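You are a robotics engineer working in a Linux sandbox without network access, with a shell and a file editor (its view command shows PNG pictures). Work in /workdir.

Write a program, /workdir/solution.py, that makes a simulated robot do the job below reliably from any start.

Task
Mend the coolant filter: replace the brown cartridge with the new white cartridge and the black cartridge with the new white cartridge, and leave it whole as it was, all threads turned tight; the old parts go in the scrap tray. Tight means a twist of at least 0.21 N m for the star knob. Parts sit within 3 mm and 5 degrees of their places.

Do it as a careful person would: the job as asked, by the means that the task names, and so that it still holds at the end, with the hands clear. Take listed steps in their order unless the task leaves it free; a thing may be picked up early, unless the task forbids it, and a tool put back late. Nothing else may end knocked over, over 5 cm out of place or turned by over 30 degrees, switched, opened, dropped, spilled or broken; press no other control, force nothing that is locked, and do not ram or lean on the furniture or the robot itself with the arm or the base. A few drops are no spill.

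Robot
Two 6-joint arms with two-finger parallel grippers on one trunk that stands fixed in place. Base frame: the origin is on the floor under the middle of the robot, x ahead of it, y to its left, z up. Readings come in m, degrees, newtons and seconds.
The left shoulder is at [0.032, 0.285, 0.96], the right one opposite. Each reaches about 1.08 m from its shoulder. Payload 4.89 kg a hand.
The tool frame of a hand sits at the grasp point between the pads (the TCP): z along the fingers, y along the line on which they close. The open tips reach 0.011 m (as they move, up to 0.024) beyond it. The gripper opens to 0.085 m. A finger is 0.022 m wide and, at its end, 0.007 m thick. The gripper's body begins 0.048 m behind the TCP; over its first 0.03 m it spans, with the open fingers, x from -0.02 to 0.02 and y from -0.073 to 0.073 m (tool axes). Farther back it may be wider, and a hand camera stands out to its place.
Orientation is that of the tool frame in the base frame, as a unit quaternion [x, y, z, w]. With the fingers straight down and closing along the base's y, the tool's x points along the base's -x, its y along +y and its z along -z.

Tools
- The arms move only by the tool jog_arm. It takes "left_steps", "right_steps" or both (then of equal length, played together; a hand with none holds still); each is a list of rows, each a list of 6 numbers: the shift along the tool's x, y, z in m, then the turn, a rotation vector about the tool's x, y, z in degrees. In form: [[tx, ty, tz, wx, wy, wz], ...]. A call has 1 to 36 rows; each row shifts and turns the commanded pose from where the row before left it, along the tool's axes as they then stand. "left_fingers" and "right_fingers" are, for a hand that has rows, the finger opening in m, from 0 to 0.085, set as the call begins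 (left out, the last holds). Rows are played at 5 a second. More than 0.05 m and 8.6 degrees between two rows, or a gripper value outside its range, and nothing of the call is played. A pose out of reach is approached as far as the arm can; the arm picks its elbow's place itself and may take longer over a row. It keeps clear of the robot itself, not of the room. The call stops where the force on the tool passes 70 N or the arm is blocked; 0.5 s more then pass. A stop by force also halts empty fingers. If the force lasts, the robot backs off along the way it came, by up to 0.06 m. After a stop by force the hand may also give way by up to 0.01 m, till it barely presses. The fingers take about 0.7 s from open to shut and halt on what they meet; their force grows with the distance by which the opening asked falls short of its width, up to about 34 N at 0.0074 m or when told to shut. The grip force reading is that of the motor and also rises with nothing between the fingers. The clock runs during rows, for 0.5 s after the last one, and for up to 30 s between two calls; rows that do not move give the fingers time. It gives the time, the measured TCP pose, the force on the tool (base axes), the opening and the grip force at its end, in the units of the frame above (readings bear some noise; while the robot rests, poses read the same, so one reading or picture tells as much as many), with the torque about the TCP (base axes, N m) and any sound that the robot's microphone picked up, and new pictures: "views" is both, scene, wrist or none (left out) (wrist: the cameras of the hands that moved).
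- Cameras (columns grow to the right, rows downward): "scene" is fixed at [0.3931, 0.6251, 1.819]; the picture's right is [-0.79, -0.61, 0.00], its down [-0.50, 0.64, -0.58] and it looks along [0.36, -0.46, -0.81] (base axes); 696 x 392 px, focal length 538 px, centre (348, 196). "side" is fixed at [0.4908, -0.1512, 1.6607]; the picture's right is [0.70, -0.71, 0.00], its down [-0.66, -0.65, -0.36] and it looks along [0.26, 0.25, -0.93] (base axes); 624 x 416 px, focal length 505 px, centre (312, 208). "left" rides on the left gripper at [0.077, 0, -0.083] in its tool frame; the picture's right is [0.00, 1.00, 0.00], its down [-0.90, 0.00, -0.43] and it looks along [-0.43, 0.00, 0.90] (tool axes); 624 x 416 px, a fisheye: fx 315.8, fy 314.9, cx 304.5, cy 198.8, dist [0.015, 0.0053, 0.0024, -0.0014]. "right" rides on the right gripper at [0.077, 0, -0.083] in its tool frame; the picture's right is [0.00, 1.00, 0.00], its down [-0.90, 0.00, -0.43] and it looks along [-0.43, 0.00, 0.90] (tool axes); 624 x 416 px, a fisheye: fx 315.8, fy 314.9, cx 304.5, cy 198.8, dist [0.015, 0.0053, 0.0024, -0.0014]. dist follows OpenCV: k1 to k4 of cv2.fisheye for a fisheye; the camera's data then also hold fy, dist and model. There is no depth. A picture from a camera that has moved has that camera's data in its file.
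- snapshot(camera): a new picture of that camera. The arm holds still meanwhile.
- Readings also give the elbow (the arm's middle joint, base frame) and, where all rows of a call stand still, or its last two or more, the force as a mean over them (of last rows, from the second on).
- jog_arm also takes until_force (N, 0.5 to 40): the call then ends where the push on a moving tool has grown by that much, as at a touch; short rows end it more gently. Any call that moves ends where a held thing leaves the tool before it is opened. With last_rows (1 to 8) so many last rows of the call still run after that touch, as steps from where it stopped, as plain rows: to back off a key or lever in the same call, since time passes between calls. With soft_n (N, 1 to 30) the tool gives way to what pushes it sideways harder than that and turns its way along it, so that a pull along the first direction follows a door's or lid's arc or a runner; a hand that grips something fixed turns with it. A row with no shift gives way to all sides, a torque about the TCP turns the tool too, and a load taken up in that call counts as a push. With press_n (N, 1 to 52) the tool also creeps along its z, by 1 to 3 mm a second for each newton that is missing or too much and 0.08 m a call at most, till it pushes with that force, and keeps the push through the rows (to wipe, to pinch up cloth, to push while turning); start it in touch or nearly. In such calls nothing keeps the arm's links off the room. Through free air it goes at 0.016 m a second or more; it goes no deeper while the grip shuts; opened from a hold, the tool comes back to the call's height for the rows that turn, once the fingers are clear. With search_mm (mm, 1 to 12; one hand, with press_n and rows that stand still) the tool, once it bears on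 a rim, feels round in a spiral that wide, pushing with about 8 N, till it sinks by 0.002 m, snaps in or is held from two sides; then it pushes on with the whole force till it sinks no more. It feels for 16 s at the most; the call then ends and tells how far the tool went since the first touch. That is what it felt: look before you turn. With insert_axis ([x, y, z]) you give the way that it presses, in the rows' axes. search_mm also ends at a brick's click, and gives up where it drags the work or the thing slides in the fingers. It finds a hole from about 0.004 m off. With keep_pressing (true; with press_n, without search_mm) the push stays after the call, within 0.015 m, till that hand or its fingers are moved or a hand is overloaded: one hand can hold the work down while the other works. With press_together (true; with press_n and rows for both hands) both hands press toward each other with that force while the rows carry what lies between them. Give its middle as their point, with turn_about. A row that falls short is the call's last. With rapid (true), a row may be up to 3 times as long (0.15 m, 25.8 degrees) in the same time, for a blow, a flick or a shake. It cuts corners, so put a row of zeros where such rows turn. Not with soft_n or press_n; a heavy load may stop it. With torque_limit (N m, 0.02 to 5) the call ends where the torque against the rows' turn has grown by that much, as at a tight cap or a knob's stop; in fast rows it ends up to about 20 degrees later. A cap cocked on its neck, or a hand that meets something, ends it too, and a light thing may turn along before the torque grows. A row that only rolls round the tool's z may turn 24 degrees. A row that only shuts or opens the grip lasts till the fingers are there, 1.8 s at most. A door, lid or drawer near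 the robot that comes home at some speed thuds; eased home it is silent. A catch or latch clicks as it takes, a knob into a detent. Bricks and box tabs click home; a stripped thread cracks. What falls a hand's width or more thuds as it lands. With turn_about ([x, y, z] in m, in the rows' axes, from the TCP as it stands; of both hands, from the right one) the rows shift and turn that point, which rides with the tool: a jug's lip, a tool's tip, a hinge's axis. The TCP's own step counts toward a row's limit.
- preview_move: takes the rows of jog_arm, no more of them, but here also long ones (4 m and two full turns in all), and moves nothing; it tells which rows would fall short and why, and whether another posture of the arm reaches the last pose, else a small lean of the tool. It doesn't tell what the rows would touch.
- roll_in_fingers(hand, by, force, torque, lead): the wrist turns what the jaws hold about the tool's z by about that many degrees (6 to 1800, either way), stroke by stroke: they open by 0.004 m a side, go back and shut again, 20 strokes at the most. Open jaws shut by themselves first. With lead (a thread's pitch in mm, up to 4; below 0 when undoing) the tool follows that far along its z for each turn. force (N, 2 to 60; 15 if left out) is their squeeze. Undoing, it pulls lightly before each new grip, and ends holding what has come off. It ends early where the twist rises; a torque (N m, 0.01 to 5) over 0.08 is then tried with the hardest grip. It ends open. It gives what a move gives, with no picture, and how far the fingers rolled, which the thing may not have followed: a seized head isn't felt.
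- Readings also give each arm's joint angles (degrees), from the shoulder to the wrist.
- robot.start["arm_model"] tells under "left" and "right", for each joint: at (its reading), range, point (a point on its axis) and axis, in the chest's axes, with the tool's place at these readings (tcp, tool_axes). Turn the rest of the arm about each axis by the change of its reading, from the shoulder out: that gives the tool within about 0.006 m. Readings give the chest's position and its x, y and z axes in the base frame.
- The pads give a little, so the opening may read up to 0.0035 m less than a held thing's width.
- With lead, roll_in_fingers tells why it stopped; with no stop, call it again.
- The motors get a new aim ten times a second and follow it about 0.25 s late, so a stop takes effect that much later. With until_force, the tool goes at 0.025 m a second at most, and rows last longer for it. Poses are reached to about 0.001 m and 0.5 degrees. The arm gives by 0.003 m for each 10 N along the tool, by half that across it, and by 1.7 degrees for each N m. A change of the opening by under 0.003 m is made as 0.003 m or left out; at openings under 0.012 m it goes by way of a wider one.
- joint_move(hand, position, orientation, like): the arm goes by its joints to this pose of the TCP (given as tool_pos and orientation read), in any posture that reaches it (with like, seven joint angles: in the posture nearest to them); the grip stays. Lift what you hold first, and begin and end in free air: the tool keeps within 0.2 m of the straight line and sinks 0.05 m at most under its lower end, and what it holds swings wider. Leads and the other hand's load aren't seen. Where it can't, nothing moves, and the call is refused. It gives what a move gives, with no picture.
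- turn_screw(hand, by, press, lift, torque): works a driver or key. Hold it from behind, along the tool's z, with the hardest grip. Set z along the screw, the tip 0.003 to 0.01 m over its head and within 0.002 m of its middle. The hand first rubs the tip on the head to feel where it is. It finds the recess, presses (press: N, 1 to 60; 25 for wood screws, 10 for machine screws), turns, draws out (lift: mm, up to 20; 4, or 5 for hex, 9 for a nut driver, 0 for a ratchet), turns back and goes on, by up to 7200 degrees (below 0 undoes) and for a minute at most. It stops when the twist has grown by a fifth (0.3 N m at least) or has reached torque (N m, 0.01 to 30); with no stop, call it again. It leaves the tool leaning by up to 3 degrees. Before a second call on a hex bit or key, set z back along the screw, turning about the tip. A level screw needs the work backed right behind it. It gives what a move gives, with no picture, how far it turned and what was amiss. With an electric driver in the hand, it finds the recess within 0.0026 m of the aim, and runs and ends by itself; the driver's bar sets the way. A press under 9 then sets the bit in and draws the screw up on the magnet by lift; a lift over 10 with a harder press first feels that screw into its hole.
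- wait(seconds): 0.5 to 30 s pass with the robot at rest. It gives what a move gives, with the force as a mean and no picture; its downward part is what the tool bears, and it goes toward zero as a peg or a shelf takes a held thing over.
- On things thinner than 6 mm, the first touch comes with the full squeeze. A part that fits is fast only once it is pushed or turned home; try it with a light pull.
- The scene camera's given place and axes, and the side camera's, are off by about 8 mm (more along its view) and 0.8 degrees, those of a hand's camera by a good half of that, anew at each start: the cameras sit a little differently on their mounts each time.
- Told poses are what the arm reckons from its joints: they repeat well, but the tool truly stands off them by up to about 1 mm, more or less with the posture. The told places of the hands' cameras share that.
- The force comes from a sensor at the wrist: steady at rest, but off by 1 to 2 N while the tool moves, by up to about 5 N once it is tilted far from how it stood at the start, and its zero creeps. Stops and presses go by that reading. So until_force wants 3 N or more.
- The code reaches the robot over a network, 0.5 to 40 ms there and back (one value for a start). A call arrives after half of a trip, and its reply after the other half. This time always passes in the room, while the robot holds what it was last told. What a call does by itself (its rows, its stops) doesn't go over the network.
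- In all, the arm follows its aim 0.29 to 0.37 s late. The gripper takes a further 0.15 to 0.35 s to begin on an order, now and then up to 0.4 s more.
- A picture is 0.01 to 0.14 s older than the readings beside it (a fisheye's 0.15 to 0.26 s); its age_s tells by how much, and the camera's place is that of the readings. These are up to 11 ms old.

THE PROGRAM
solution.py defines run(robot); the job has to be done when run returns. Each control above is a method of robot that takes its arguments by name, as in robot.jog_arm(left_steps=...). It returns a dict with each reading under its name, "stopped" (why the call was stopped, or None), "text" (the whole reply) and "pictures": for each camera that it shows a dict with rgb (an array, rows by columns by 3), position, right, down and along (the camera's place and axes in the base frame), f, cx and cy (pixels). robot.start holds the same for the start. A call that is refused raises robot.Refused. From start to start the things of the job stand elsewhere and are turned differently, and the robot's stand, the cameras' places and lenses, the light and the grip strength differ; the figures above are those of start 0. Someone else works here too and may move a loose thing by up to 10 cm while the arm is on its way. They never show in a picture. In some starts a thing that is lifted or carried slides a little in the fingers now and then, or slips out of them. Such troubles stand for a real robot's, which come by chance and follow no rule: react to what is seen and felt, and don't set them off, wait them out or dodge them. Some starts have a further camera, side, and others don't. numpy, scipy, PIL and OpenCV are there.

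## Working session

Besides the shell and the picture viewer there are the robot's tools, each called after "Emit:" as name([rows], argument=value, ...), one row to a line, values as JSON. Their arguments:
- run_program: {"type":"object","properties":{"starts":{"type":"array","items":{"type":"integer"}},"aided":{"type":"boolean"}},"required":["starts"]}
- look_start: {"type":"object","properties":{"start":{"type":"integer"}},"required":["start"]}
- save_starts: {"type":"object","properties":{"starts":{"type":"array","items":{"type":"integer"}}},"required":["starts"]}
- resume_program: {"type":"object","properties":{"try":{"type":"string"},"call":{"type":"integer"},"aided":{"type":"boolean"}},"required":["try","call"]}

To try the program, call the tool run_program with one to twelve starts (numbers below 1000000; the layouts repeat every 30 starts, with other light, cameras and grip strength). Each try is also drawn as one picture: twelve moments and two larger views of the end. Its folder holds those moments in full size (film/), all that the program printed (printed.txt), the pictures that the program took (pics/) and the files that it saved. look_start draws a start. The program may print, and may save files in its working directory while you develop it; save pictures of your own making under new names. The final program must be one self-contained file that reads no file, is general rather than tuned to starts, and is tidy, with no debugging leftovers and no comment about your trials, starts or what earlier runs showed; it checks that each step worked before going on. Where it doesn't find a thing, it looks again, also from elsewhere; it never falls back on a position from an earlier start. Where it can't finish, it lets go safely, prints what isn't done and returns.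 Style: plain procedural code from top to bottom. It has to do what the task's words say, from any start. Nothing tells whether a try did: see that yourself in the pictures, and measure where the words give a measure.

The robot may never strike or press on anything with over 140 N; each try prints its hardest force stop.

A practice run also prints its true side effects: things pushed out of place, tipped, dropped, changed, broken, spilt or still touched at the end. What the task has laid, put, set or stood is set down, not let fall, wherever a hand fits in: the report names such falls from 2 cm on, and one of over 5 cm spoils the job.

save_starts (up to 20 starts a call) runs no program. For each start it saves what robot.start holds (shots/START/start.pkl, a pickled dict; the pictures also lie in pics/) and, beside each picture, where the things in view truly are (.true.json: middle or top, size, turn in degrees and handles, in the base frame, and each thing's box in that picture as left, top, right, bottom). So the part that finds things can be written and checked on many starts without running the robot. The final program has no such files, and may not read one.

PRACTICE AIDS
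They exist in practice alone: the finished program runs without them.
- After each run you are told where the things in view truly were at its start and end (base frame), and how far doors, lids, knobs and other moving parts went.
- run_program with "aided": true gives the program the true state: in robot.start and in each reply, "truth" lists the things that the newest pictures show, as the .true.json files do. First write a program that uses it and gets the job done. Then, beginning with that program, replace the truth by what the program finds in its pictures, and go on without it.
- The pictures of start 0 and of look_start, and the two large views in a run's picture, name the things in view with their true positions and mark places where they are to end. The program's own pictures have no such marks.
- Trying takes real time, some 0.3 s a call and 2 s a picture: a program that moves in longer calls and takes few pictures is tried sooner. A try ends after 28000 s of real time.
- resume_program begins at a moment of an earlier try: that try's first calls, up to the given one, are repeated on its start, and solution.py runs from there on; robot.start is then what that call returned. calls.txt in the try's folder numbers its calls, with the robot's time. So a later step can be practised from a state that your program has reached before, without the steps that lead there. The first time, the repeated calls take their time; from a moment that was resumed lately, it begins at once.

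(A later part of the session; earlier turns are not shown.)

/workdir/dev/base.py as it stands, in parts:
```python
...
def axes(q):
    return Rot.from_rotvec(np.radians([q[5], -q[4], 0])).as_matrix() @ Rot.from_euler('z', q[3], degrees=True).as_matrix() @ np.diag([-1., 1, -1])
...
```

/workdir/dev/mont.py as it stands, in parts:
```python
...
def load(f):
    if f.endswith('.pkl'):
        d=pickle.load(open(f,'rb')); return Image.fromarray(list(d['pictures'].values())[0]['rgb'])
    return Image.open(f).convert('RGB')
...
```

View /workdir/v/a.png

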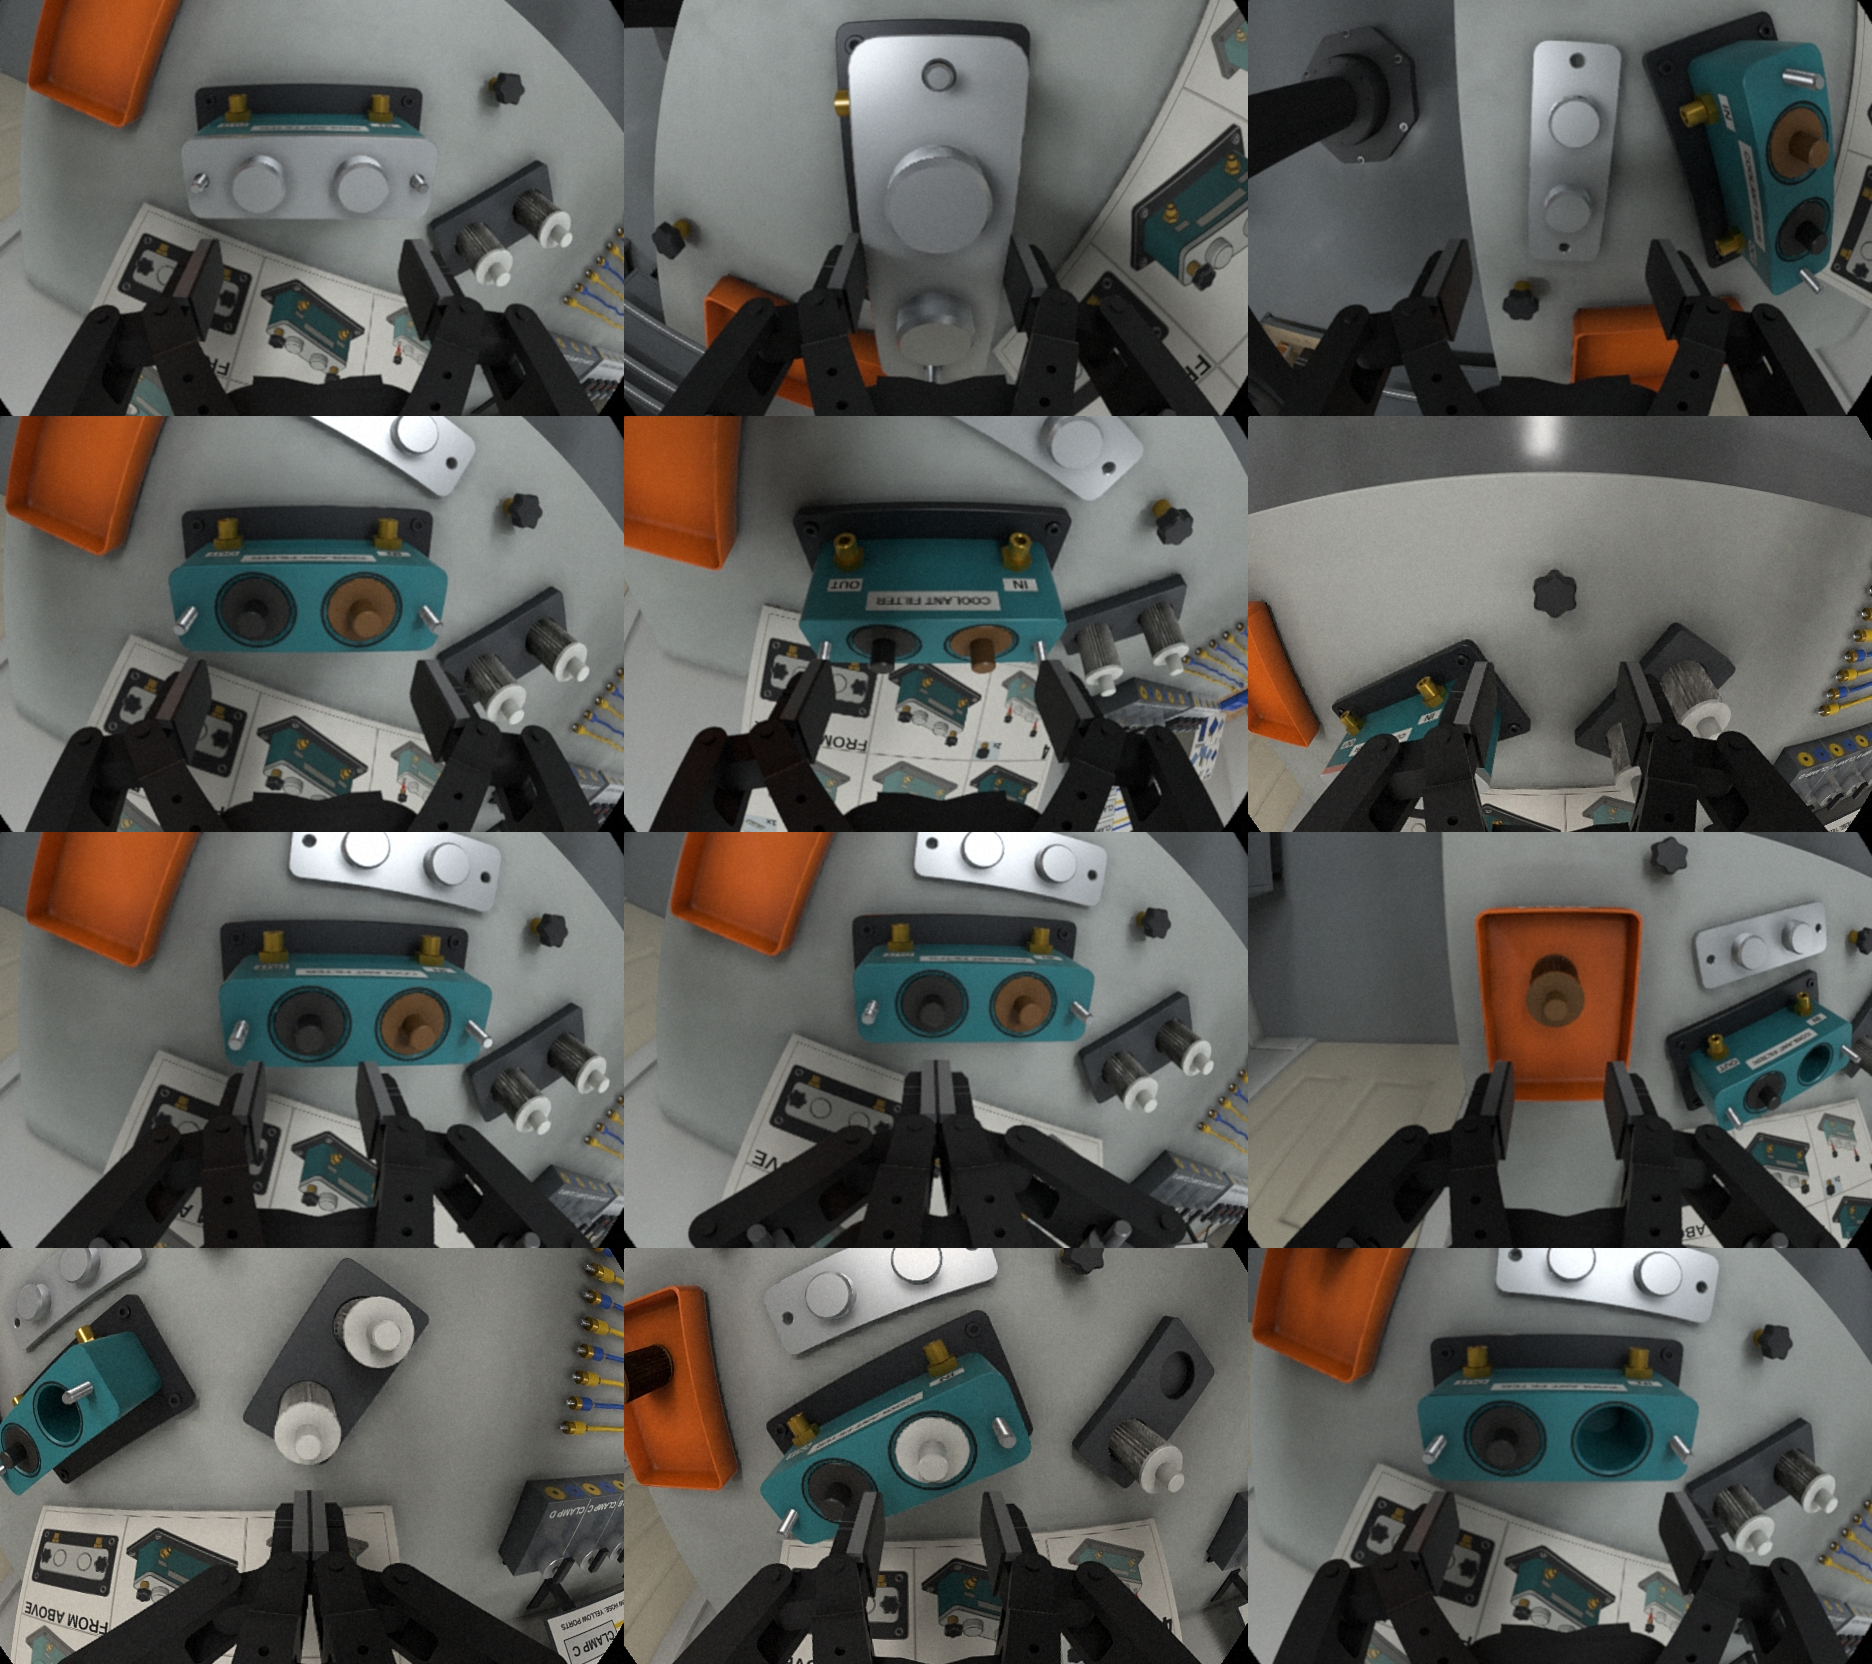

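```bash
cd /workdir && python3 - <<'E'
import pickle,numpy as np
from PIL import Image
def L(f): return Image.fromarray(list(pickle.load(open(f,'rb'))['pictures'].values())[0]['rgb'])
c=[('runs/012_start3/cl0.pkl',(290,30,390,130)),('runs/012_start3/cl0.pkl',(230,230,330,330)),('runs/012_start3/w1.pkl',(250,130,370,250)),('runs/012_start3/w1.pkl',(260,220,380,340)),
('runs/006_start0/open1.pkl',(505,65,595,155)),('runs/006_start0/lid2.pkl',(250,25,380,155)),('runs/006_start0/lid2.pkl',(240,130,380,270)),('runs/007_start0/empty.pkl',(310,125,470,285)),
('runs/007_start0/old1e.pkl',(250,100,370,220)),('runs/007_start0/new1f.pkl',(440,60,600,260)),('runs/011_start0/k.pkl',(210,200,410,400)),('runs/011_start0/l2.pkl',(150,0,470,416))]
W=Image.new('RGB',(1800,1350))
for i,(f,b) in enumerate(c):
    im=L(f).crop(b); s=450/max(im.size); im=im.resize((int(im.width*s),int(im.height*s)),Image.BICUBIC)
    im=im.point(lambda v:255*(v/255)**0.7)
    W.paste(im,(i%4*450,i//4*450))
W.save('v/a.png')
d=pickle.load(open('runs/012_start3/cl0.pkl','rb'));p=d['pictures']['left'];print({k:v for k,v in p.items() if k!='rgb'});print([k for k in d]);
s=pickle.load(open('shots/0/start.pkl','rb'));print(s['arm_model'])
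E
```

```text
{'position': array([0.6383, 0.0737, 1.0122]), 'right': array([ 0.3312,  0.9436, -0.0026]), 'down': array([ 0.8523, -0.2979,  0.4298]), 'along': array([ 0.4047, -0.1446, -0.9029]), 'f': 315.8, 'cx': 304.5, 'cy': 198.8, 'fy': 314.9, 'dist': array([ 0.015 ,  0.0053,  0.0024, -0.0014]), 'model': 'fisheye', 'age_s': 0.205}
['stopped', 'text', 't', 'left_tool_pos', 'left_orientation', 'left_force', 'left_mean force', 'left_ft_torque', 'left_gripper_width', 'left_gripper_force', 'left_joint angles', 'left_elbow', 'right_tool_pos', 'right_orientation', 'right_force', 'right_mean force', 'right_ft_torque', 'right_gripper_width', 'right_gripper_force', 'right_joint angles', 'right_elbow', "left joints allow a turn about the tool's z of", 'chest position', 'chest axes', 'truth', 'pictures', 'taken']
{'left': {'at': [11.48, 2.67, 0.0, 97.86, 100.49, 89.98, 11.51], 'range': [[-170.0, 170.0], [-95.0, 112.0], [0.0, 0.0], [2.0, 164.0], [-66.0, 273.0], [-170.0, 170.0], [-175.0, 175.0]], 'point': [[0.06, 0.42, 0.0], [0.0325, 0.2848, 0.0], [0.0325, 0.2848, 0.0], [0.078, 0.4092, 0.4245], [0.4557, 0.3325, 0.3529], [0.4304, 0.208, 0.3529], [0.5283, 0.1881, 0.2529]], 'axis': [[0.0, 0.0, -1.0], [0.199, 0.98, 0.0], [0.0, 0.0, 0.0], [0.199, 0.98, 0.0], [-0.199, -0.98, 0.0], [0.98, -0.199, -0.0006], [0.0007, 0.0002, 1.0]], 'slides': [False, False, False, False, False, False, False], 'tcp': [0.5283, 0.1881, 0.1108], 'tool_axes': [[-1.0, -0.0004, 0.0007], [-0.0004, 1.0, -0.0002], [-0.0007, -0.0002, -1.0]]}, 'right': {'at': [0.89, 13.4, 0.0, 90.26, 103.62, 90.0, 0.9], 'range': [[-170.0, 170.0], [-95.0, 112.0], [0.0, 0.0], [2.0, 164.0], [-66.0, 273.0], [-170.0, 170.0], [-175.0, 175.0]], 'point': [[0.06, -0.42, 0.0], [0.0579, -0.282, 0.0], [0.0579, -0.282, 0.0], [0.1584, -0.4115, 0.4134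], [0.5392, -0.4056, 0.3209], [0.5373, -0.2786, 0.3209], [0.6372, -0.277, 0.2208]], 'axis': [[0.0, 0.0, 1.0], [-0.0155, 0.9999, 0.0], [0.0, 0.0, 0.0], [-0.0155, 0.9999, 0.0], [0.0155, -0.9999, 0.0], [-0.9999, -0.0155, 0.0006], [-0.0006, 0.0001, -1.0]], 'slides': [False, False, False, False, False, False, False], 'tcp': [0.6371, -0.277, 0.0788], 'tool_axes': [[-1.0, 0.0002, 0.0006], [0.0002, 1.0, 0.0001], [-0.0006, 0.0001, -1.0]]}}
```

View /workdir/v/a.png

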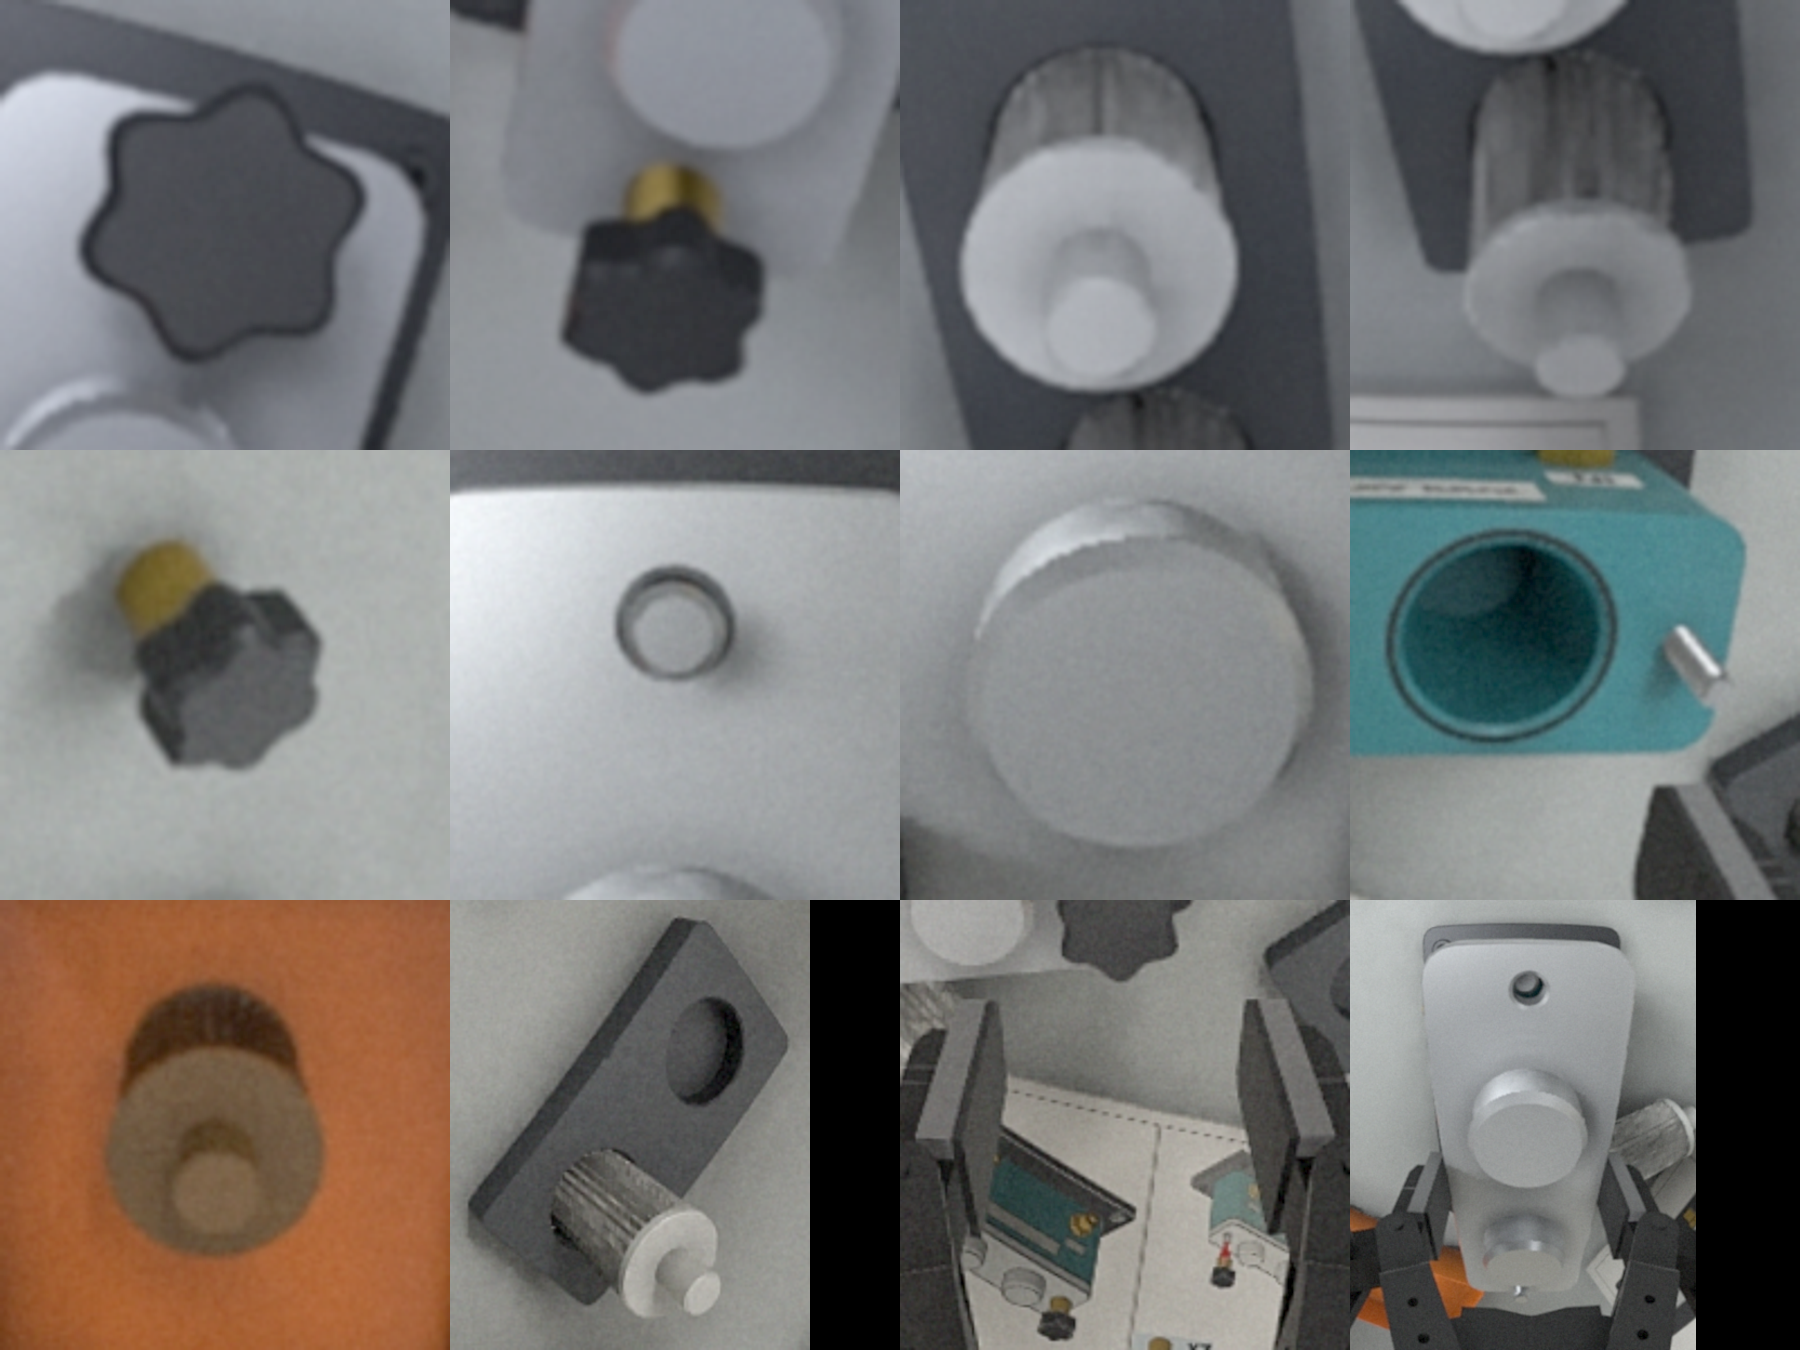

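```bash
mkdir -p /workdir/src && cd /workdir && cat > src/a_head.py <<'E'
"""Replace both cartridges of the coolant filter, working from the wrist cameras and the wrist force."""
from collections import namedtuple
from functools import lru_cache

import cv2
import numpy as np
from scipy.spatial.transform import Rotation

TABLE = 0.74
UP = np.array([0.0, 0.0, 1.0])


# ---------------------------------------------------------------- frames

def frame(place=(0, 0, 0), turn=(0, 0, 0)):
    """A 4 x 4 pose from a place (m) and a rotation vector (degrees)."""
    pose = np.eye(4)
    pose[:3, :3] = Rotation.from_rotvec(turn, degrees=True).as_matrix()
    pose[:3, 3] = place
    return pose


def apply(pose, points):
    return points @ pose[:3, :3].T + pose[:3, 3]


def nudged(pose, change):
    """The pose shifted (m) and turned about its own origin (degrees), both in base axes."""
    result = frame(pose[:3, 3] + change[:3], change[3:])
    result[:3, :3] = result[:3, :3] @ pose[:3, :3]
    return result


def unit(vectors):
    return vectors / (np.linalg.norm(vectors, axis=-1, keepdims=True) + 1e-12)


def heading(pose):
    return np.degrees(np.arctan2(pose[1, 0], pose[0, 0]))


def tilt(pose):
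    return np.degrees(np.arccos(np.clip(pose[2, 2], -1, 1)))


E
cat > src/b_shapes.py <<'E'
# ---------------------------------------------------------------- shapes of the parts

Solid = namedtuple('Solid', 'x half_x half_y corner low high top side lobes')


def slab(length, width, corner, low, high, top, side=None, x=0.0, lobes=0.0):
    """An upright prism with rounded corners, given in mm, with the colours of its ends and its side."""
    return Solid(*(v / 1000 for v in (x, length / 2, width / 2, corner, low, high)), top, side, lobes / 1000)


def disc(diameter, low, high, top, side=None, x=0.0, lobes=0.0):
    return slab(diameter, diameter, diameter / 2, low, high, top, side, x, lobes)


def pair(diameter, low, high, x):
    return disc(diameter, low, high, None, x=-x), disc(diameter, low, high, None, x=x)


def cartridge_shape(cap, pleats):
    return disc(40, 0, 61, None, pleats), disc(42, 61, 64, cap), disc(16, 64, 82, cap)


def raised(shape, height):
    return tuple(s._replace(low=s.low + height, high=s.high + height) for s in shape)


HOUSING = (slab(200, 110, 8, 0, 10, 'black'), slab(170, 58, 10, 10, 82, 'teal', 'teal'),
           *pair(8, 82, 106, 72), *pair(50, 82, 82, 32))
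LID = (slab(170, 58, 10, 0, 10, 'metal'), *pair(33, 10, 25, 32), *pair(10, 10, 10, 72))
KNOB = (disc(14, 0, 19, 'brass', 'brass'), disc(32, 19, 30, 'black', 'black', lobes=5))
STAND = (slab(80, 150, 6, 0, 18, 'black'),)
TRAY = (slab(130, 180, 10, 0, 37.5, 'orange', 'orange'),)
WHITE = cartridge_shape('white', 'grey')


@lru_cache(None)
def rim(solid):
    """Evenly spaced points round a solid, and their outward normals."""
    angle = np.linspace(0, 2 * np.pi, 400, endpoint=False) + np.pi / 400
    way = np.c_[np.cos(angle), np.sin(angle)]
    radius = solid.corner - solid.lobes * (1 - np.abs(np.cos(3 * angle)) ** 3)
    ring = way * radius[:, None] + np.sign(way) * [solid.half_x - solid.corner, solid.half_y - solid.corner]
    ring = np.r_[ring, ring[:1]] + [solid.x, 0]
    run = np.r_[0, np.cumsum(np.linalg.norm(np.diff(ring, axis=0), axis=1))]
    count = 60 if solid.lobes else int(np.clip(run[-1] / 0.003, 24, 130))
    points = np.c_[[np.interp(np.arange(count) * run[-1] / count, run, ring[:, k]) for k in (0, 1)]].T
    along = unit(np.roll(points, -1, 0) - np.roll(points, 1, 0))
    return np.c_[points, np.zeros(count)], np.c_[along[:, 1], -along[:, 0], np.zeros(count)]


def distance_to(shape, points):
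    """Signed distance from points, given in the shape's frame, to the shape."""
    nearest = np.full(points.shape[:-1], np.inf)
    for s in shape:
        dx = np.abs(points[..., 0] - s.x) - s.half_x + s.corner
        dy = np.abs(points[..., 1]) - s.half_y + s.corner
        side = np.hypot(np.maximum(dx, 0), np.maximum(dy, 0)) + np.minimum(np.maximum(dx, dy), 0) - s.corner
        end = np.maximum(s.low - points[..., 2], points[..., 2] - s.high)
        nearest = np.minimum(nearest, np.maximum(side + 0.7 * s.lobes, end))
    return nearest


def in_sight(points, eye, blockers):
    """Which points the eye sees past the blockers, a list of (shape, pose)."""
    rays = points[:, None] + unit(eye - points)[:, None] * np.r_[0.0012, 0.003:0.11:0.004][:, None]
    seen = np.ones(len(points), bool)
    for shape, pose in blockers:
        seen &= distance_to(shape, apply(np.linalg.inv(pose), rays)).min(1) > -0.0004
    return seen


def outline(shape, eye):
    """The edge points that face an eye, with their directions, all in the shape's frame."""
    points, ways = [], []
    for s in shape:
        ring, normal = rim(s)
        facing = np.sum((eye - ring) * normal, 1)
        for level, open_end in {s.low: eye[2] < s.low, s.high: eye[2] > s.high}.items():
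            keep = (facing > 0) | open_end
            points.append(ring[keep] + level * UP)
            ways.append(np.cross(UP, normal[keep]))
        levels = np.arange(s.low + 0.002, s.high - 0.001, 0.003)
        for k in np.flatnonzero((facing * np.roll(facing, 1) < 0)):
            points.append(ring[k if abs(facing[k]) < abs(facing[k - 1]) else k - 1] + levels[:, None] * UP)
            ways.append(np.tile(UP, (len(levels), 1)))
    return np.concatenate(points), np.concatenate(ways)


def faces(shape, eye):
    """Points on the coloured faces that are turned to an eye, with the names of their colours."""
    points, colours = [], []
    for s in shape:
        ring, normal = (a[::3] for a in rim(s))
        if s.top and not s.low < eye[2] < s.high:
            level = s.high if eye[2] > s.high else s.low
            for share in (0.25, 0.6):
                points.append(ring - normal * min(share * s.half_x, share * s.half_y) + level * UP)
                colours += [s.top] * len(ring)
        if s.side:
            keep = np.sum(unit((eye - ring) * [1, 1, 0]) * normal, 1) > 0.4
            keep &= np.abs(unit(eye - ring)[:, 2]) < 0.97
            for share in (0.2, 0.5, 0.8):
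                points.append(ring[keep] + (s.low + share * (s.high - s.low)) * UP)
                colours += [s.side] * int(keep.sum())
    return np.concatenate(points), np.array(colours)


E
cat > src/c_pictures.py <<'E'
# ---------------------------------------------------------------- pictures

mount = {'left': np.eye(4), 'right': np.eye(4)}


def camera_of(view):
    return view['camera'] @ mount[view['hand']]


def project(view, points, camera=None):
    """Pixels of base-frame points in a fisheye picture."""
    camera = camera_of(view) if camera is None else camera
    local = (points - camera[:3, 3].astype(points.dtype)) @ camera[:3, :3].astype(points.dtype)
    radius = np.hypot(local[..., 0], local[..., 1]) + 1e-9
    angle = np.minimum(np.arctan2(radius, local[..., 2]), 1.5)
    square, (k1, k2, k3, k4) = angle * angle, view['dist']
    scale = angle * (1 + square * (k1 + square * (k2 + square * (k3 + square * k4)))) / radius
    return local[..., :2] * scale[..., None] * view['focal'] + view['centre']


def sample(image, pixels):
    """Interpolated values at a two-dimensional array of pixels; zero outside the picture."""
    return cv2.remap(image, pixels.astype(np.float32), None, cv2.INTER_LINEAR)


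def fingertip(opening):
    """How far the fingertips reach beyond the TCP."""
    return np.sqrt(0.05715 ** 2 - (opening / 2 - 0.005) ** 2) - 0.0329


def finger_mask(view, tool, opening):
    """1 where the picture shows the room, 0 where it shows the gripper or the lens's rim."""
    clear = np.zeros(view['rgb'].shape[:2], np.uint8)
    cv2.circle(clear, view['centre'].astype(int), 340, 1, -1)
    clear[:3] = clear[-3:] = clear[:, :3] = clear[:, -3:] = 0
    gap, tip = opening / 2, fingertip(opening)
    pad = [(0.011, gap, gap + 0.008, tip), (0.011, gap, gap + 0.014, tip - 0.036)]
    link = [(0.014, gap, gap + 0.028, tip - 0.034), (0.02, 0.003, 0.066, -0.056)]
    palm = [(0.034, 0.0, 0.04, -0.066), (0.02, 0.0, 0.04, -0.056)]
    for side in (-1, 1):
        for piece in (pad, link, palm):
            corners = np.array([(sx * x, side * y, z) for x, *ys, z in piece for y in ys for sx in (-1, 1)])
            chords = corners[:, None, None] + (corners[None] - corners[:, None])[:, :, None] * [[0], [0.25], [0.5]]
            pixels = project(view, apply(tool, chords.reshape(-1, 3)))
            cv2.fillConvexPoly(clear, cv2.convexHull(pixels.astype(np.int32)), 0)
    return cv2.erode(clear, np.ones((5, 5), np.uint8)).astype(np.float32)


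def make_view(hand, picture, tool, opening):
    """A picture with its camera, its colours relative to the table's, and its gradients."""
    camera = np.eye(4)
    camera[:3, :3] = Rotation.from_matrix(np.c_[picture['right'], picture['down'], picture['along']]).as_matrix()
    camera[:3, 3] = picture['position']
    view = {'hand': hand, 'camera': camera, 'rgb': np.asarray(picture['rgb']), 'dist': [float(k) for k in picture['dist']],
            'focal': np.float32([picture['f'], picture['fy']]), 'centre': np.float32([picture['cx'], picture['cy']])}
    view['clear'] = finger_mask(view, tool, opening)
    smooth = cv2.GaussianBlur(view['rgb'].astype(np.float32), (0, 0), 0.9)
    shown = smooth[::4, ::4][view['clear'][::4, ::4] > 0]
    shown = shown[np.ptp(shown, axis=1) < 0.25 * shown.max(1)]
    low, high = np.percentile(shown.sum(1), [60, 85])
    table = np.median(shown[(shown.sum(1) >= low) & (shown.sum(1) <= high)], axis=0)
    view['colour'] = smooth / table
    view['slope'] = [cv2.Sobel(view['colour'], cv2.CV_32F, k, 1 - k, scale=1 / 8) for k in (1, 0)]
    return view


# ---------------------------------------------------------------- fitting a shape to pictures

def seen_edges(view, shape, pose, others):
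    """The shape's edge points (in its own frame) that a picture should show, with their normals in the picture."""
    eye = camera_of(view)[:3, 3]
    points, ways = outline(shape, apply(np.linalg.inv(pose), eye))
    pixels = project(view, apply(pose, points))
    along = project(view, apply(pose, points + 0.001 * ways)) - pixels
    keep = (sample(view['clear'], pixels[None])[0] > 0.9) & (np.linalg.norm(along, axis=1) > 0.2)
    keep[keep] = in_sight(apply(pose, points[keep]), eye, [(shape, pose), *others])
    return points[keep], unit(along[keep][:, ::-1] * [1, -1])


def match_edges(view, pixels, normals, reach):
    """Offset along each normal to the likeliest edge within reach (px), and that edge's weight from 0 to 1."""
    offsets = np.arange(-reach - 1, reach + 1.1, 0.5)
    line = pixels[:, None] + normals[:, None] * offsets[:, None]
    gx, gy = (sample(slope, line) for slope in view['slope'])
    nx, ny = normals[:, :1, None], normals[:, 1:, None]
    across = np.linalg.norm(gx * nx + gy * ny, axis=2)
    strength = (across - 0.7 * np.linalg.norm(gy * nx - gx * ny, axis=2)) * sample(view['clear'], line)
    before, middle, after = across[:, :-2], across[:, 1:-1], across[:, 2:]
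    weight = np.clip(strength[:, 1:-1] - 0.006, 0, None) * ((middle > before) & (middle >= after))
    weight = weight / (weight + 0.015)
    best = np.argmax(weight * np.exp(-(offsets[1:-1] / reach) ** 2), axis=1)
    pick = np.arange(len(best)), best
    fine = (before[pick] - after[pick]) / np.minimum(before[pick] - 2 * middle[pick] + after[pick], -1e-9) / 4
    return offsets[1:-1][best] + np.clip(fine, -0.5, 0.5), weight[pick]


def refine(shape, pose, views, freedom, others=(), reaches=(8, 5, 3, 2, 2), calibrate=False):
    """Move a pose till the shape's edges lie on the pictures' edges.

    freedom is the expected error of the pose (three shifts in m, three turns in degrees). With calibrate, the
    mount of the camera is fitted as well.
    """
    spread = np.r_[freedom, [0.005] * 3 + [0.5] * 3] if calibrate else np.array(freedom, float)
    total = np.zeros(len(spread))
    for reach in reaches:
        slopes, offsets, weights = [], [], []
        for view in views:
            points, normals = seen_edges(view, shape, pose, others)
            if len(points) < 5:
                continue
            pixels = project(view, apply(pose, points))
            columns = []
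            for change in np.diag(spread) * 0.01:
                camera = camera_of(view) @ frame(change[6:9], change[9:]) if calibrate else None
                moved = project(view, apply(nudged(pose, change[:6]), points), camera)
                columns.append(np.sum((moved - pixels) * normals, 1) / 0.01)
            offset, weight = match_edges(view, pixels, normals, reach)
            slopes.append(np.array(columns).T), offsets.append(offset), weights.append(weight)
        if not slopes:
            break
        slopes, offsets, weights = np.concatenate(slopes), np.concatenate(offsets), np.concatenate(weights)
        step = np.zeros(len(spread))
        for width in np.geomspace(reach, 0.25 * reach, 6):
            trust = weights / (1 + ((offsets - slopes @ step) / width) ** 2) ** 2 / 2
            step = np.linalg.solve((slopes.T * trust) @ slopes + np.eye(len(spread)), (slopes.T * trust) @ offsets - total)
        total += step
        change = step * spread
        pose = nudged(pose, change[:6])
        if calibrate:
            mount[views[0]['hand']] = mount[views[0]['hand']] @ frame(change[6:9], change[9:])
    return pose


E
cat > dev/lib.py <<'E'
import pickle,glob,time,sys
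for f in sorted(glob.glob('/workdir/src/*.py')): exec(compile(open(f).read(),f,'exec'))
from PIL import Image
np.set_printoptions(suppress=True,precision=3,linewidth=170)
def load(f):
    d=pickle.load(open(f,'rb')); h=list(d['pictures'])[0]
    T=np.eye(4); T[:3,:3]=Rotation.from_quat(d[h+'_orientation']).as_matrix(); T[:3,3]=d[h+'_tool_pos']
    v=make_view(h,d['pictures'][h],T,d[h+'_gripper_width']); v['truth']=d.get('truth',[]); v['tool']=T; v['name']=f
    return v
def tp(t): return frame([*t['centre'][:2],t['foot_top_z'][0]],[0,0,t['yaw']])
def tr(v,n): return [tp(t) for t in v['truth'] if n in t['name'] and 'centre' in t]
def draw(v,items,sc=3,crop=None,others=()):
    im=np.clip(255*(v['rgb']/255.)**0.75,0,255).astype(np.uint8); im=cv2.resize(im,None,fx=sc,fy=sc,interpolation=cv2.INTER_CUBIC)
    m=cv2.resize(v['clear'],None,fx=sc,fy=sc); e=cv2.Canny((m>0.5).astype(np.uint8)*255,50,100); im[e>0]=(255,255,0)
    allp=[]
    for i,(s,p) in enumerate(items):
        P,N=seen_edges(v,s,p,[o for j,o in enumerate(items) if j!=i and o[0] is not TRAY]+list(others))
        if len(P)==0: continue
        px=project(v,apply(p,P)); o,w=match_edges(v,px,N,2); allp.append(px)
        for q,a,b in zip(px,o,w): cv2.circle(im,tuple(int(round(c*16)) for c in (q+0.5)*sc-0.5),16,(0,255,0) if abs(a)<0.8 and b>0.2 else (255,0,0),-1,cv2.LINE_AA,4)
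    if crop and allp:
        a=np.concatenate(allp); lo=np.maximum(a.min(0)-crop,0); hi=a.max(0)+crop
        im=im[int(lo[1]*sc):int(hi[1]*sc),int(lo[0]*sc):int(hi[0]*sc)]
    return im
def sheet(ims,cols,cell,out='/workdir/v/a.png'):
    W=Image.new('RGB',(cell[0]*cols,cell[1]*((len(ims)+cols-1)//cols)))
    for i,im in enumerate(ims):
        im=Image.fromarray(im); s=min(cell[0]/im.width,cell[1]/im.height); W.paste(im.resize((int(im.width*s),int(im.height*s)),Image.LANCZOS),(i%cols*cell[0],i//cols*cell[1]))
    W.save(out)
E
cat > dev/t1.py <<'E'
exec(open('/workdir/dev/lib.py').read())
CL=HOUSING+raised(LID,0.082)
ims=[]
for s in (3,5,25,26,28):
  for h in 'lr':
    vs=[load(f'runs/012_start{s}/{n}.pkl') for n in (f'c{h}0',f'c{h}1',f'c{h}2',f'k{h}',f's{h}')]
    H=tr(vs[0],'housing')[0]; ks=[(KNOB,k) for k in tr(vs[0],'knob')]
    mount[vs[0]['hand']]=np.eye(4); t=time.time()
    P=refine(CL,H,vs,[.02,.02,0.0005,0,0,10],ks,(16,12,8,5,3,2,2),True)
    M=mount[vs[0]['hand']]
    print(s,h,(P-H)[:3,3]*1000,round(heading(P)-heading(H),2),M[:3,3]*1000,Rotation.from_matrix(M[:3,:3]).as_rotvec(degrees=True),round(time.time()-t,1))
    if s==3 and h=='l': ims=[draw(v,[(CL,P)]+ks,2) for v in vs[:4]]
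sheet(ims,2,(950,640))
E
python3 dev/t1.py
```

```text
3 l [-0.361  0.378 -0.034] -0.05 [ 2.705  0.139 -4.025] [ 0.204 -0.052  0.472] 0.7
3 r [-0.792  0.805 -0.082] -0.04 [ 3.238  1.43  -8.114] [ 0.633 -0.5    0.222] 0.4
5 l [0.887 0.768 0.007] 0.17 [ 0.731 -1.088  0.295] [ 0.444  0.445 -0.633] 0.4
5 r [ 0.979 -0.571 -0.109] 0.18 [-4.775 -3.589  9.115] [ 0.298 -0.584  0.394] 0.4
25 l [ 0.33   0.093 -0.077] -0.57 [ 6.185 -0.664 -8.804] [ 0.215 -0.43   0.437] 0.5
25 r [ 0.81  -1.255 -0.014] -0.47 [ 2.63   1.947 -3.246] [-0.127 -0.044 -0.52 ] 0.7
26 l [ 1.126 -0.104 -0.039] -0.35 [-1.552  2.843  7.097] [-0.257  0.153  0.106] 0.4
26 r [ 0.796 -1.168  0.013] -0.34 [ 3.307 -1.131 -1.019] [ 0.195  0.383 -0.12 ] 0.7
28 l [-0.98  -0.903 -0.003] 0.14 [-1.808  0.344 -0.22 ] [ 0.615 -0.525  0.016] 0.5
28 r [-0.076  0.381 -0.05 ] 0.08 [-2.03  -2.74  -6.786] [0.284 0.122 0.097] 0.7
```

View /workdir/v/a.png

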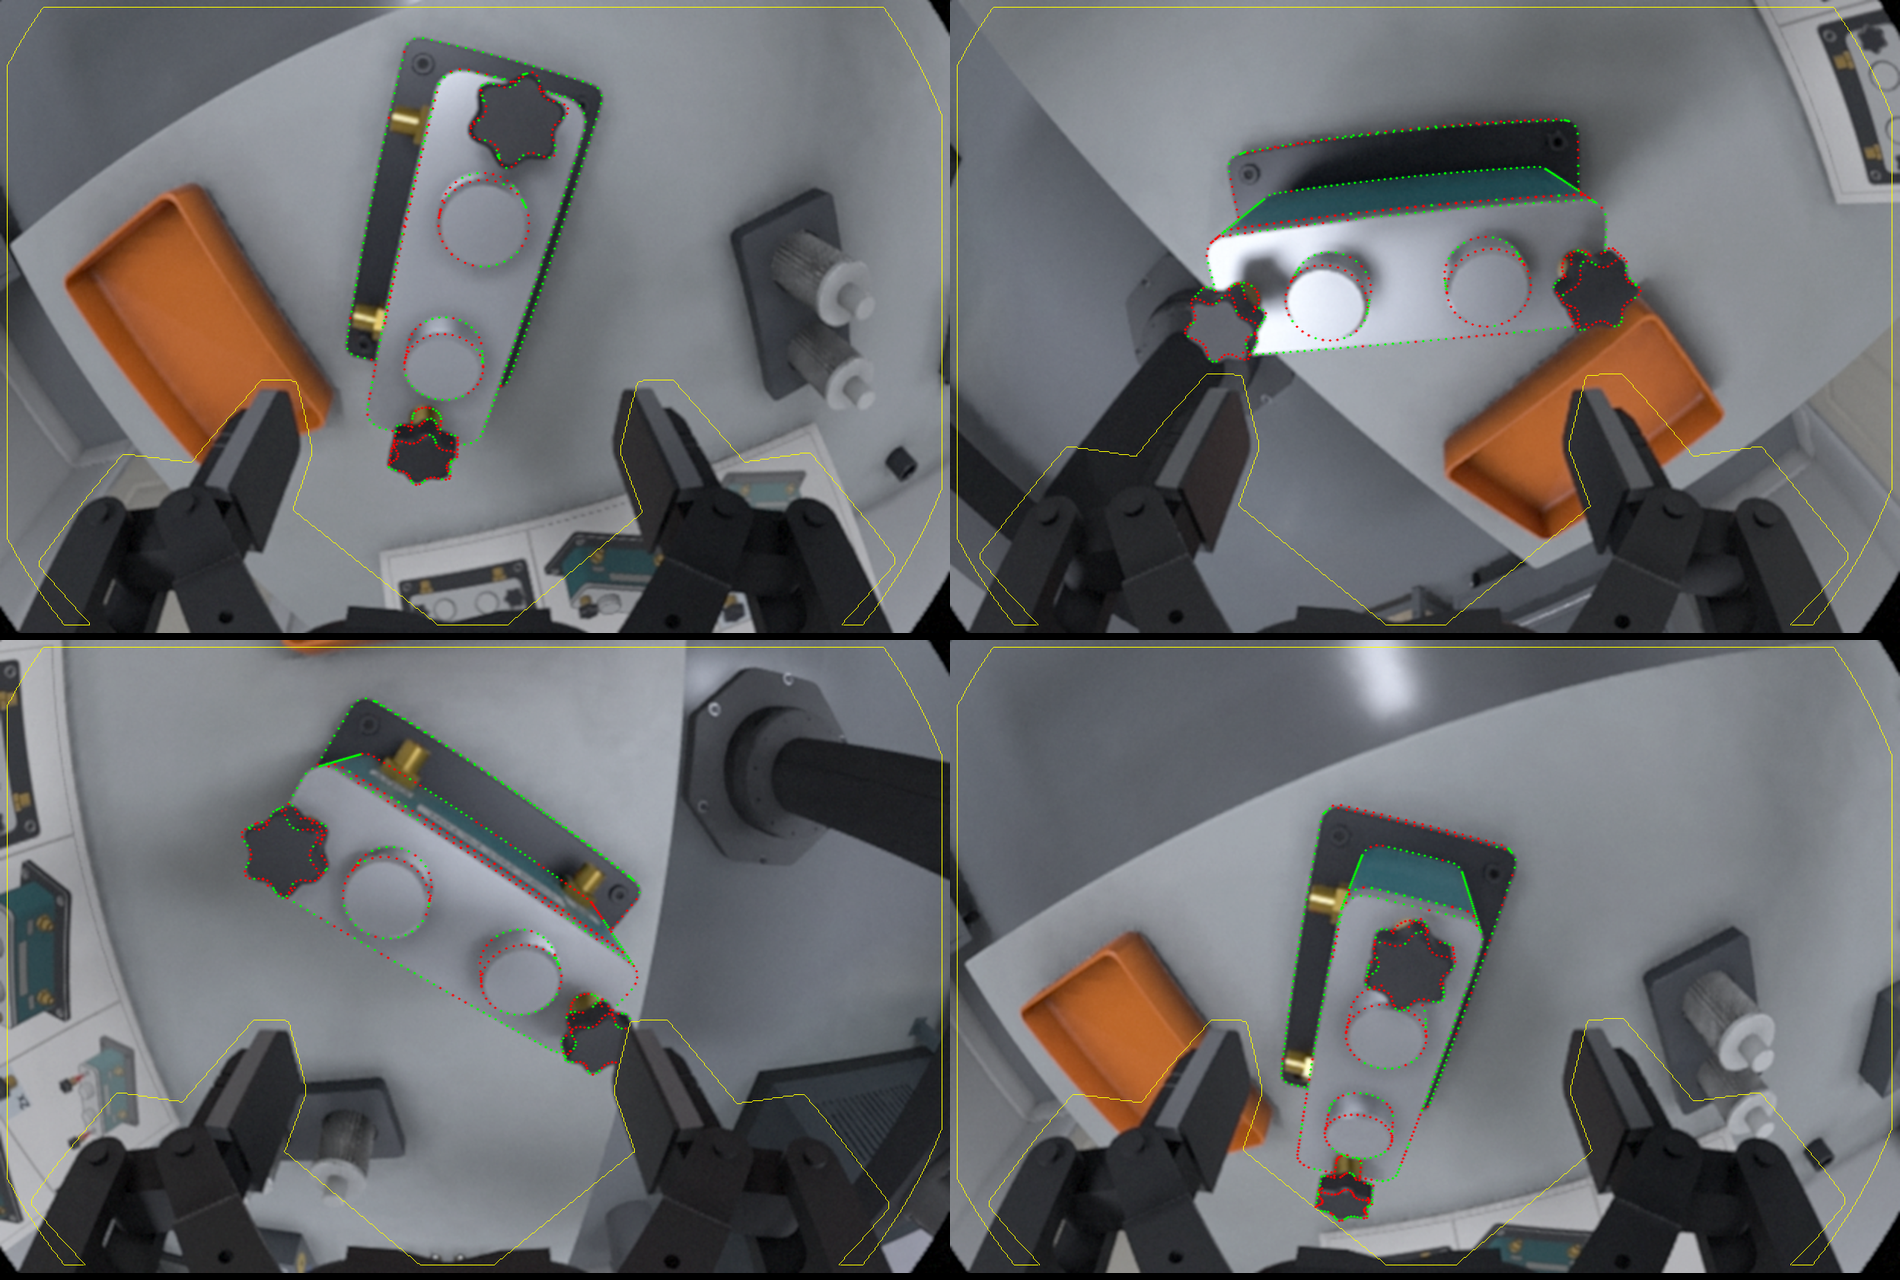

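```bash
cd /workdir && cat > dev/t2.py <<'E'
exec(open('/workdir/dev/lib.py').read())
D=dict(bl=200,bw=110,br=8,bh=10,hl=170,hw=58,hr=10,lt=10,dd=33,dh=23,dd2=30,dh2=26,dx=32,kb=14,k0=19,k1=30,kd=32,kl=5,kd2=30,
 cp=40,c0=60,cd=42,c1=64,sd=16,c2=82,sl=80,sw=150,sr=6,sh=18,tl=130,tw=180,trr=10,th=37.5,tl2=124,tw2=174,tb=128,tbw=178)
def shapes(D):
    g=type('o',(),D)
    return dict(H=(slab(g.bl,g.bw,g.br,0,g.bh,'black'),slab(g.hl,g.hw,g.hr,g.bh,82,'teal'),slab(g.hl,g.hw,g.hr,82,82+g.lt,'metal'),*pair(g.dd,82+g.lt,82+g.dh,g.dx),*pair(g.dd2,82+g.dh2,82+g.dh2,g.dx)),
      K=(disc(g.kb,0,g.k0,'brass'),disc(g.kd,g.k0,g.k1,'black',lobes=g.kl)),
      W=(disc(g.cp,0,g.c0,None),disc(g.cd,g.c0,g.c1,None),disc(g.sd,g.c1,g.c2,None)),
      S=(slab(g.sl,g.sw,g.sr,0,g.sh,None),),T=(slab(g.tl,g.tw,g.trr,0,g.th,None),))
own=dict(H='bl bw br bh hl hw hr lt dd dh dd2 dh2 dx',K='kb k0 k1 kd kl',W='cp c0 cd c1 sd c2',S='sl sw sr sh',T='tl tw trr th')
sets=[]
for s in (3,5,25,26,28):
  for h in 'lr':
    vs=[load(f'runs/012_start{s}/{n}.pkl') for n in (f'c{h}0',f'c{h}1',f'c{h}2',f'k{h}',f's{h}')+(('w0','w1') if h=='l' else ('t0','f0'))]
    items=[['H',tr(vs[0],'housing')[0],vs[:5]]]+[['K',k,vs[:4]] for k in tr(vs[0],'knob')]
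    if h=='l': items+=[['W',k,vs[5:]] for k in tr(vs[5],'white')]+[['S',k,vs[4:]] for k in tr(vs[5],'stand')]
    else: items+=[['T',k,vs[4:]] for k in tr(vs[5],'tray')]
    sets.append([vs[0]['hand'],np.eye(4),items])
def oth(items,it,sh): return [(sh[o[0]],o[1]) for o in items if o is not it and o[0]!='T' and np.linalg.norm((o[1]-it[1])[:2,3])<0.1]
for rnd in range(3):
    sh=shapes(D)
    for st in sets:
        mount[st[0]]=st[1]
        for it in st[2]:
            it[1]=refine(sh[it[0]],it[1],it[2],[.01,.01,0,0,0,10*(it[0]!='W')],oth(st[2],it,sh),(16,12,8,5,3,2,2) if rnd==0 and it[0]=='H' else (4,3,2,2),it[0]=='H')
        st[1]=mount[st[0]]
    for key,names in own.items():
        for n in names.split():
            ds=np.array([-3,-2,-1,-.5,0,.5,1,2,3]) if rnd==0 or n in 'br hr sr trr' else np.array([-1,-.5,-.25,0,.25,.5,1]); sc=[]
            for d in ds:
                sh=shapes({**D,n:D[n]+d}); tot=cnt=0
                for st in sets:
                    mount[st[0]]=st[1]
                    for it in st[2]:
                        if it[0]!=key: continue
                        for v in it[2][:3]:
                            P,N=seen_edges(v,sh[key],it[1],[])
                            if len(P)<3: continue
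                            o,w=match_edges(v,project(v,apply(it[1],P)),N,2); tot+=np.sum(w*np.exp(-(o/0.7)**2)); cnt+=len(o)
                sc.append(tot/cnt)
            D[n]+=ds[np.argmax(sc)]
        print(rnd,key,{n:float(D[n]) for n in names.split()},round(max(sc),3),flush=True)
E
time python3 dev/t2.py
```

```text
0 H {'bl': 201.0, 'bw': 110.0, 'br': 8.5, 'bh': 10.5, 'hl': 170.0, 'hw': 57.5, 'hr': 9.5, 'lt': 9.5, 'dd': 34.0, 'dh': 23.5, 'dd2': 30.0, 'dh2': 26.5, 'dx': 32.0} 0.467
0 K {'kb': 16.0, 'k0': 18.0, 'k1': 31.0, 'kd': 32.0, 'kl': 4.5} 0.33
0 W {'cp': 40.5, 'c0': 61.0, 'cd': 42.0, 'c1': 64.0, 'sd': 15.5, 'c2': 82.0} 0.494
0 S {'sl': 80.0, 'sw': 149.5, 'sr': 5.5, 'sh': 17.0} 0.582
0 T {'tl': 129.0, 'tw': 179.5, 'trr': 12.0, 'th': 36.5} 0.42
1 H {'bl': 200.5, 'bw': 110.25, 'br': 8.5, 'bh': 10.5, 'hl': 170.0, 'hw': 57.75, 'hr': 10.0, 'lt': 9.75, 'dd': 34.0, 'dh': 23.25, 'dd2': 30.0, 'dh2': 26.25, 'dx': 32.0} 0.48
1 K {'kb': 16.0, 'k0': 18.25, 'k1': 31.0, 'kd': 31.75, 'kl': 3.5} 0.35
1 W {'cp': 40.75, 'c0': 61.25, 'cd': 42.0, 'c1': 64.0, 'sd': 15.5, 'c2': 82.0} 0.508
1 S {'sl': 80.0, 'sw': 149.25, 'sr': 5.5, 'sh': 17.0} 0.602
1 T {'tl': 129.25, 'tw': 179.5, 'trr': 12.5, 'th': 36.5} 0.462
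2 H {'bl': 200.5, 'bw': 110.25, 'br': 8.5, 'bh': 10.75, 'hl': 170.25, 'hw': 57.75, 'hr': 10.0, 'lt': 9.5, 'dd': 34.0, 'dh': 23.25, 'dd2': 30.0, 'dh2': 26.25, 'dx': 32.0} 0.483
2 K {'kb': 16.0, 'k0': 18.5, 'k1': 30.0, 'kd': 32.0, 'kl': 3.25} 0.428
2 W {'cp': 40.75, 'c0': 61.25, 'cd': 42.0, 'c1': 64.0, 'sd': 15.5, 'c2': 82.0} 0.509
2 S {'sl': 80.0, 'sw': 149.25, 'sr': 6.0, 'sh': 17.0} 0.604
2 T {'tl': 129.5, 'tw': 179.25, 'trr': 12.5, 'th': 36.25} 0.466
real	1m44.610s
user	1m43.490s
sys	0m1.236s
```

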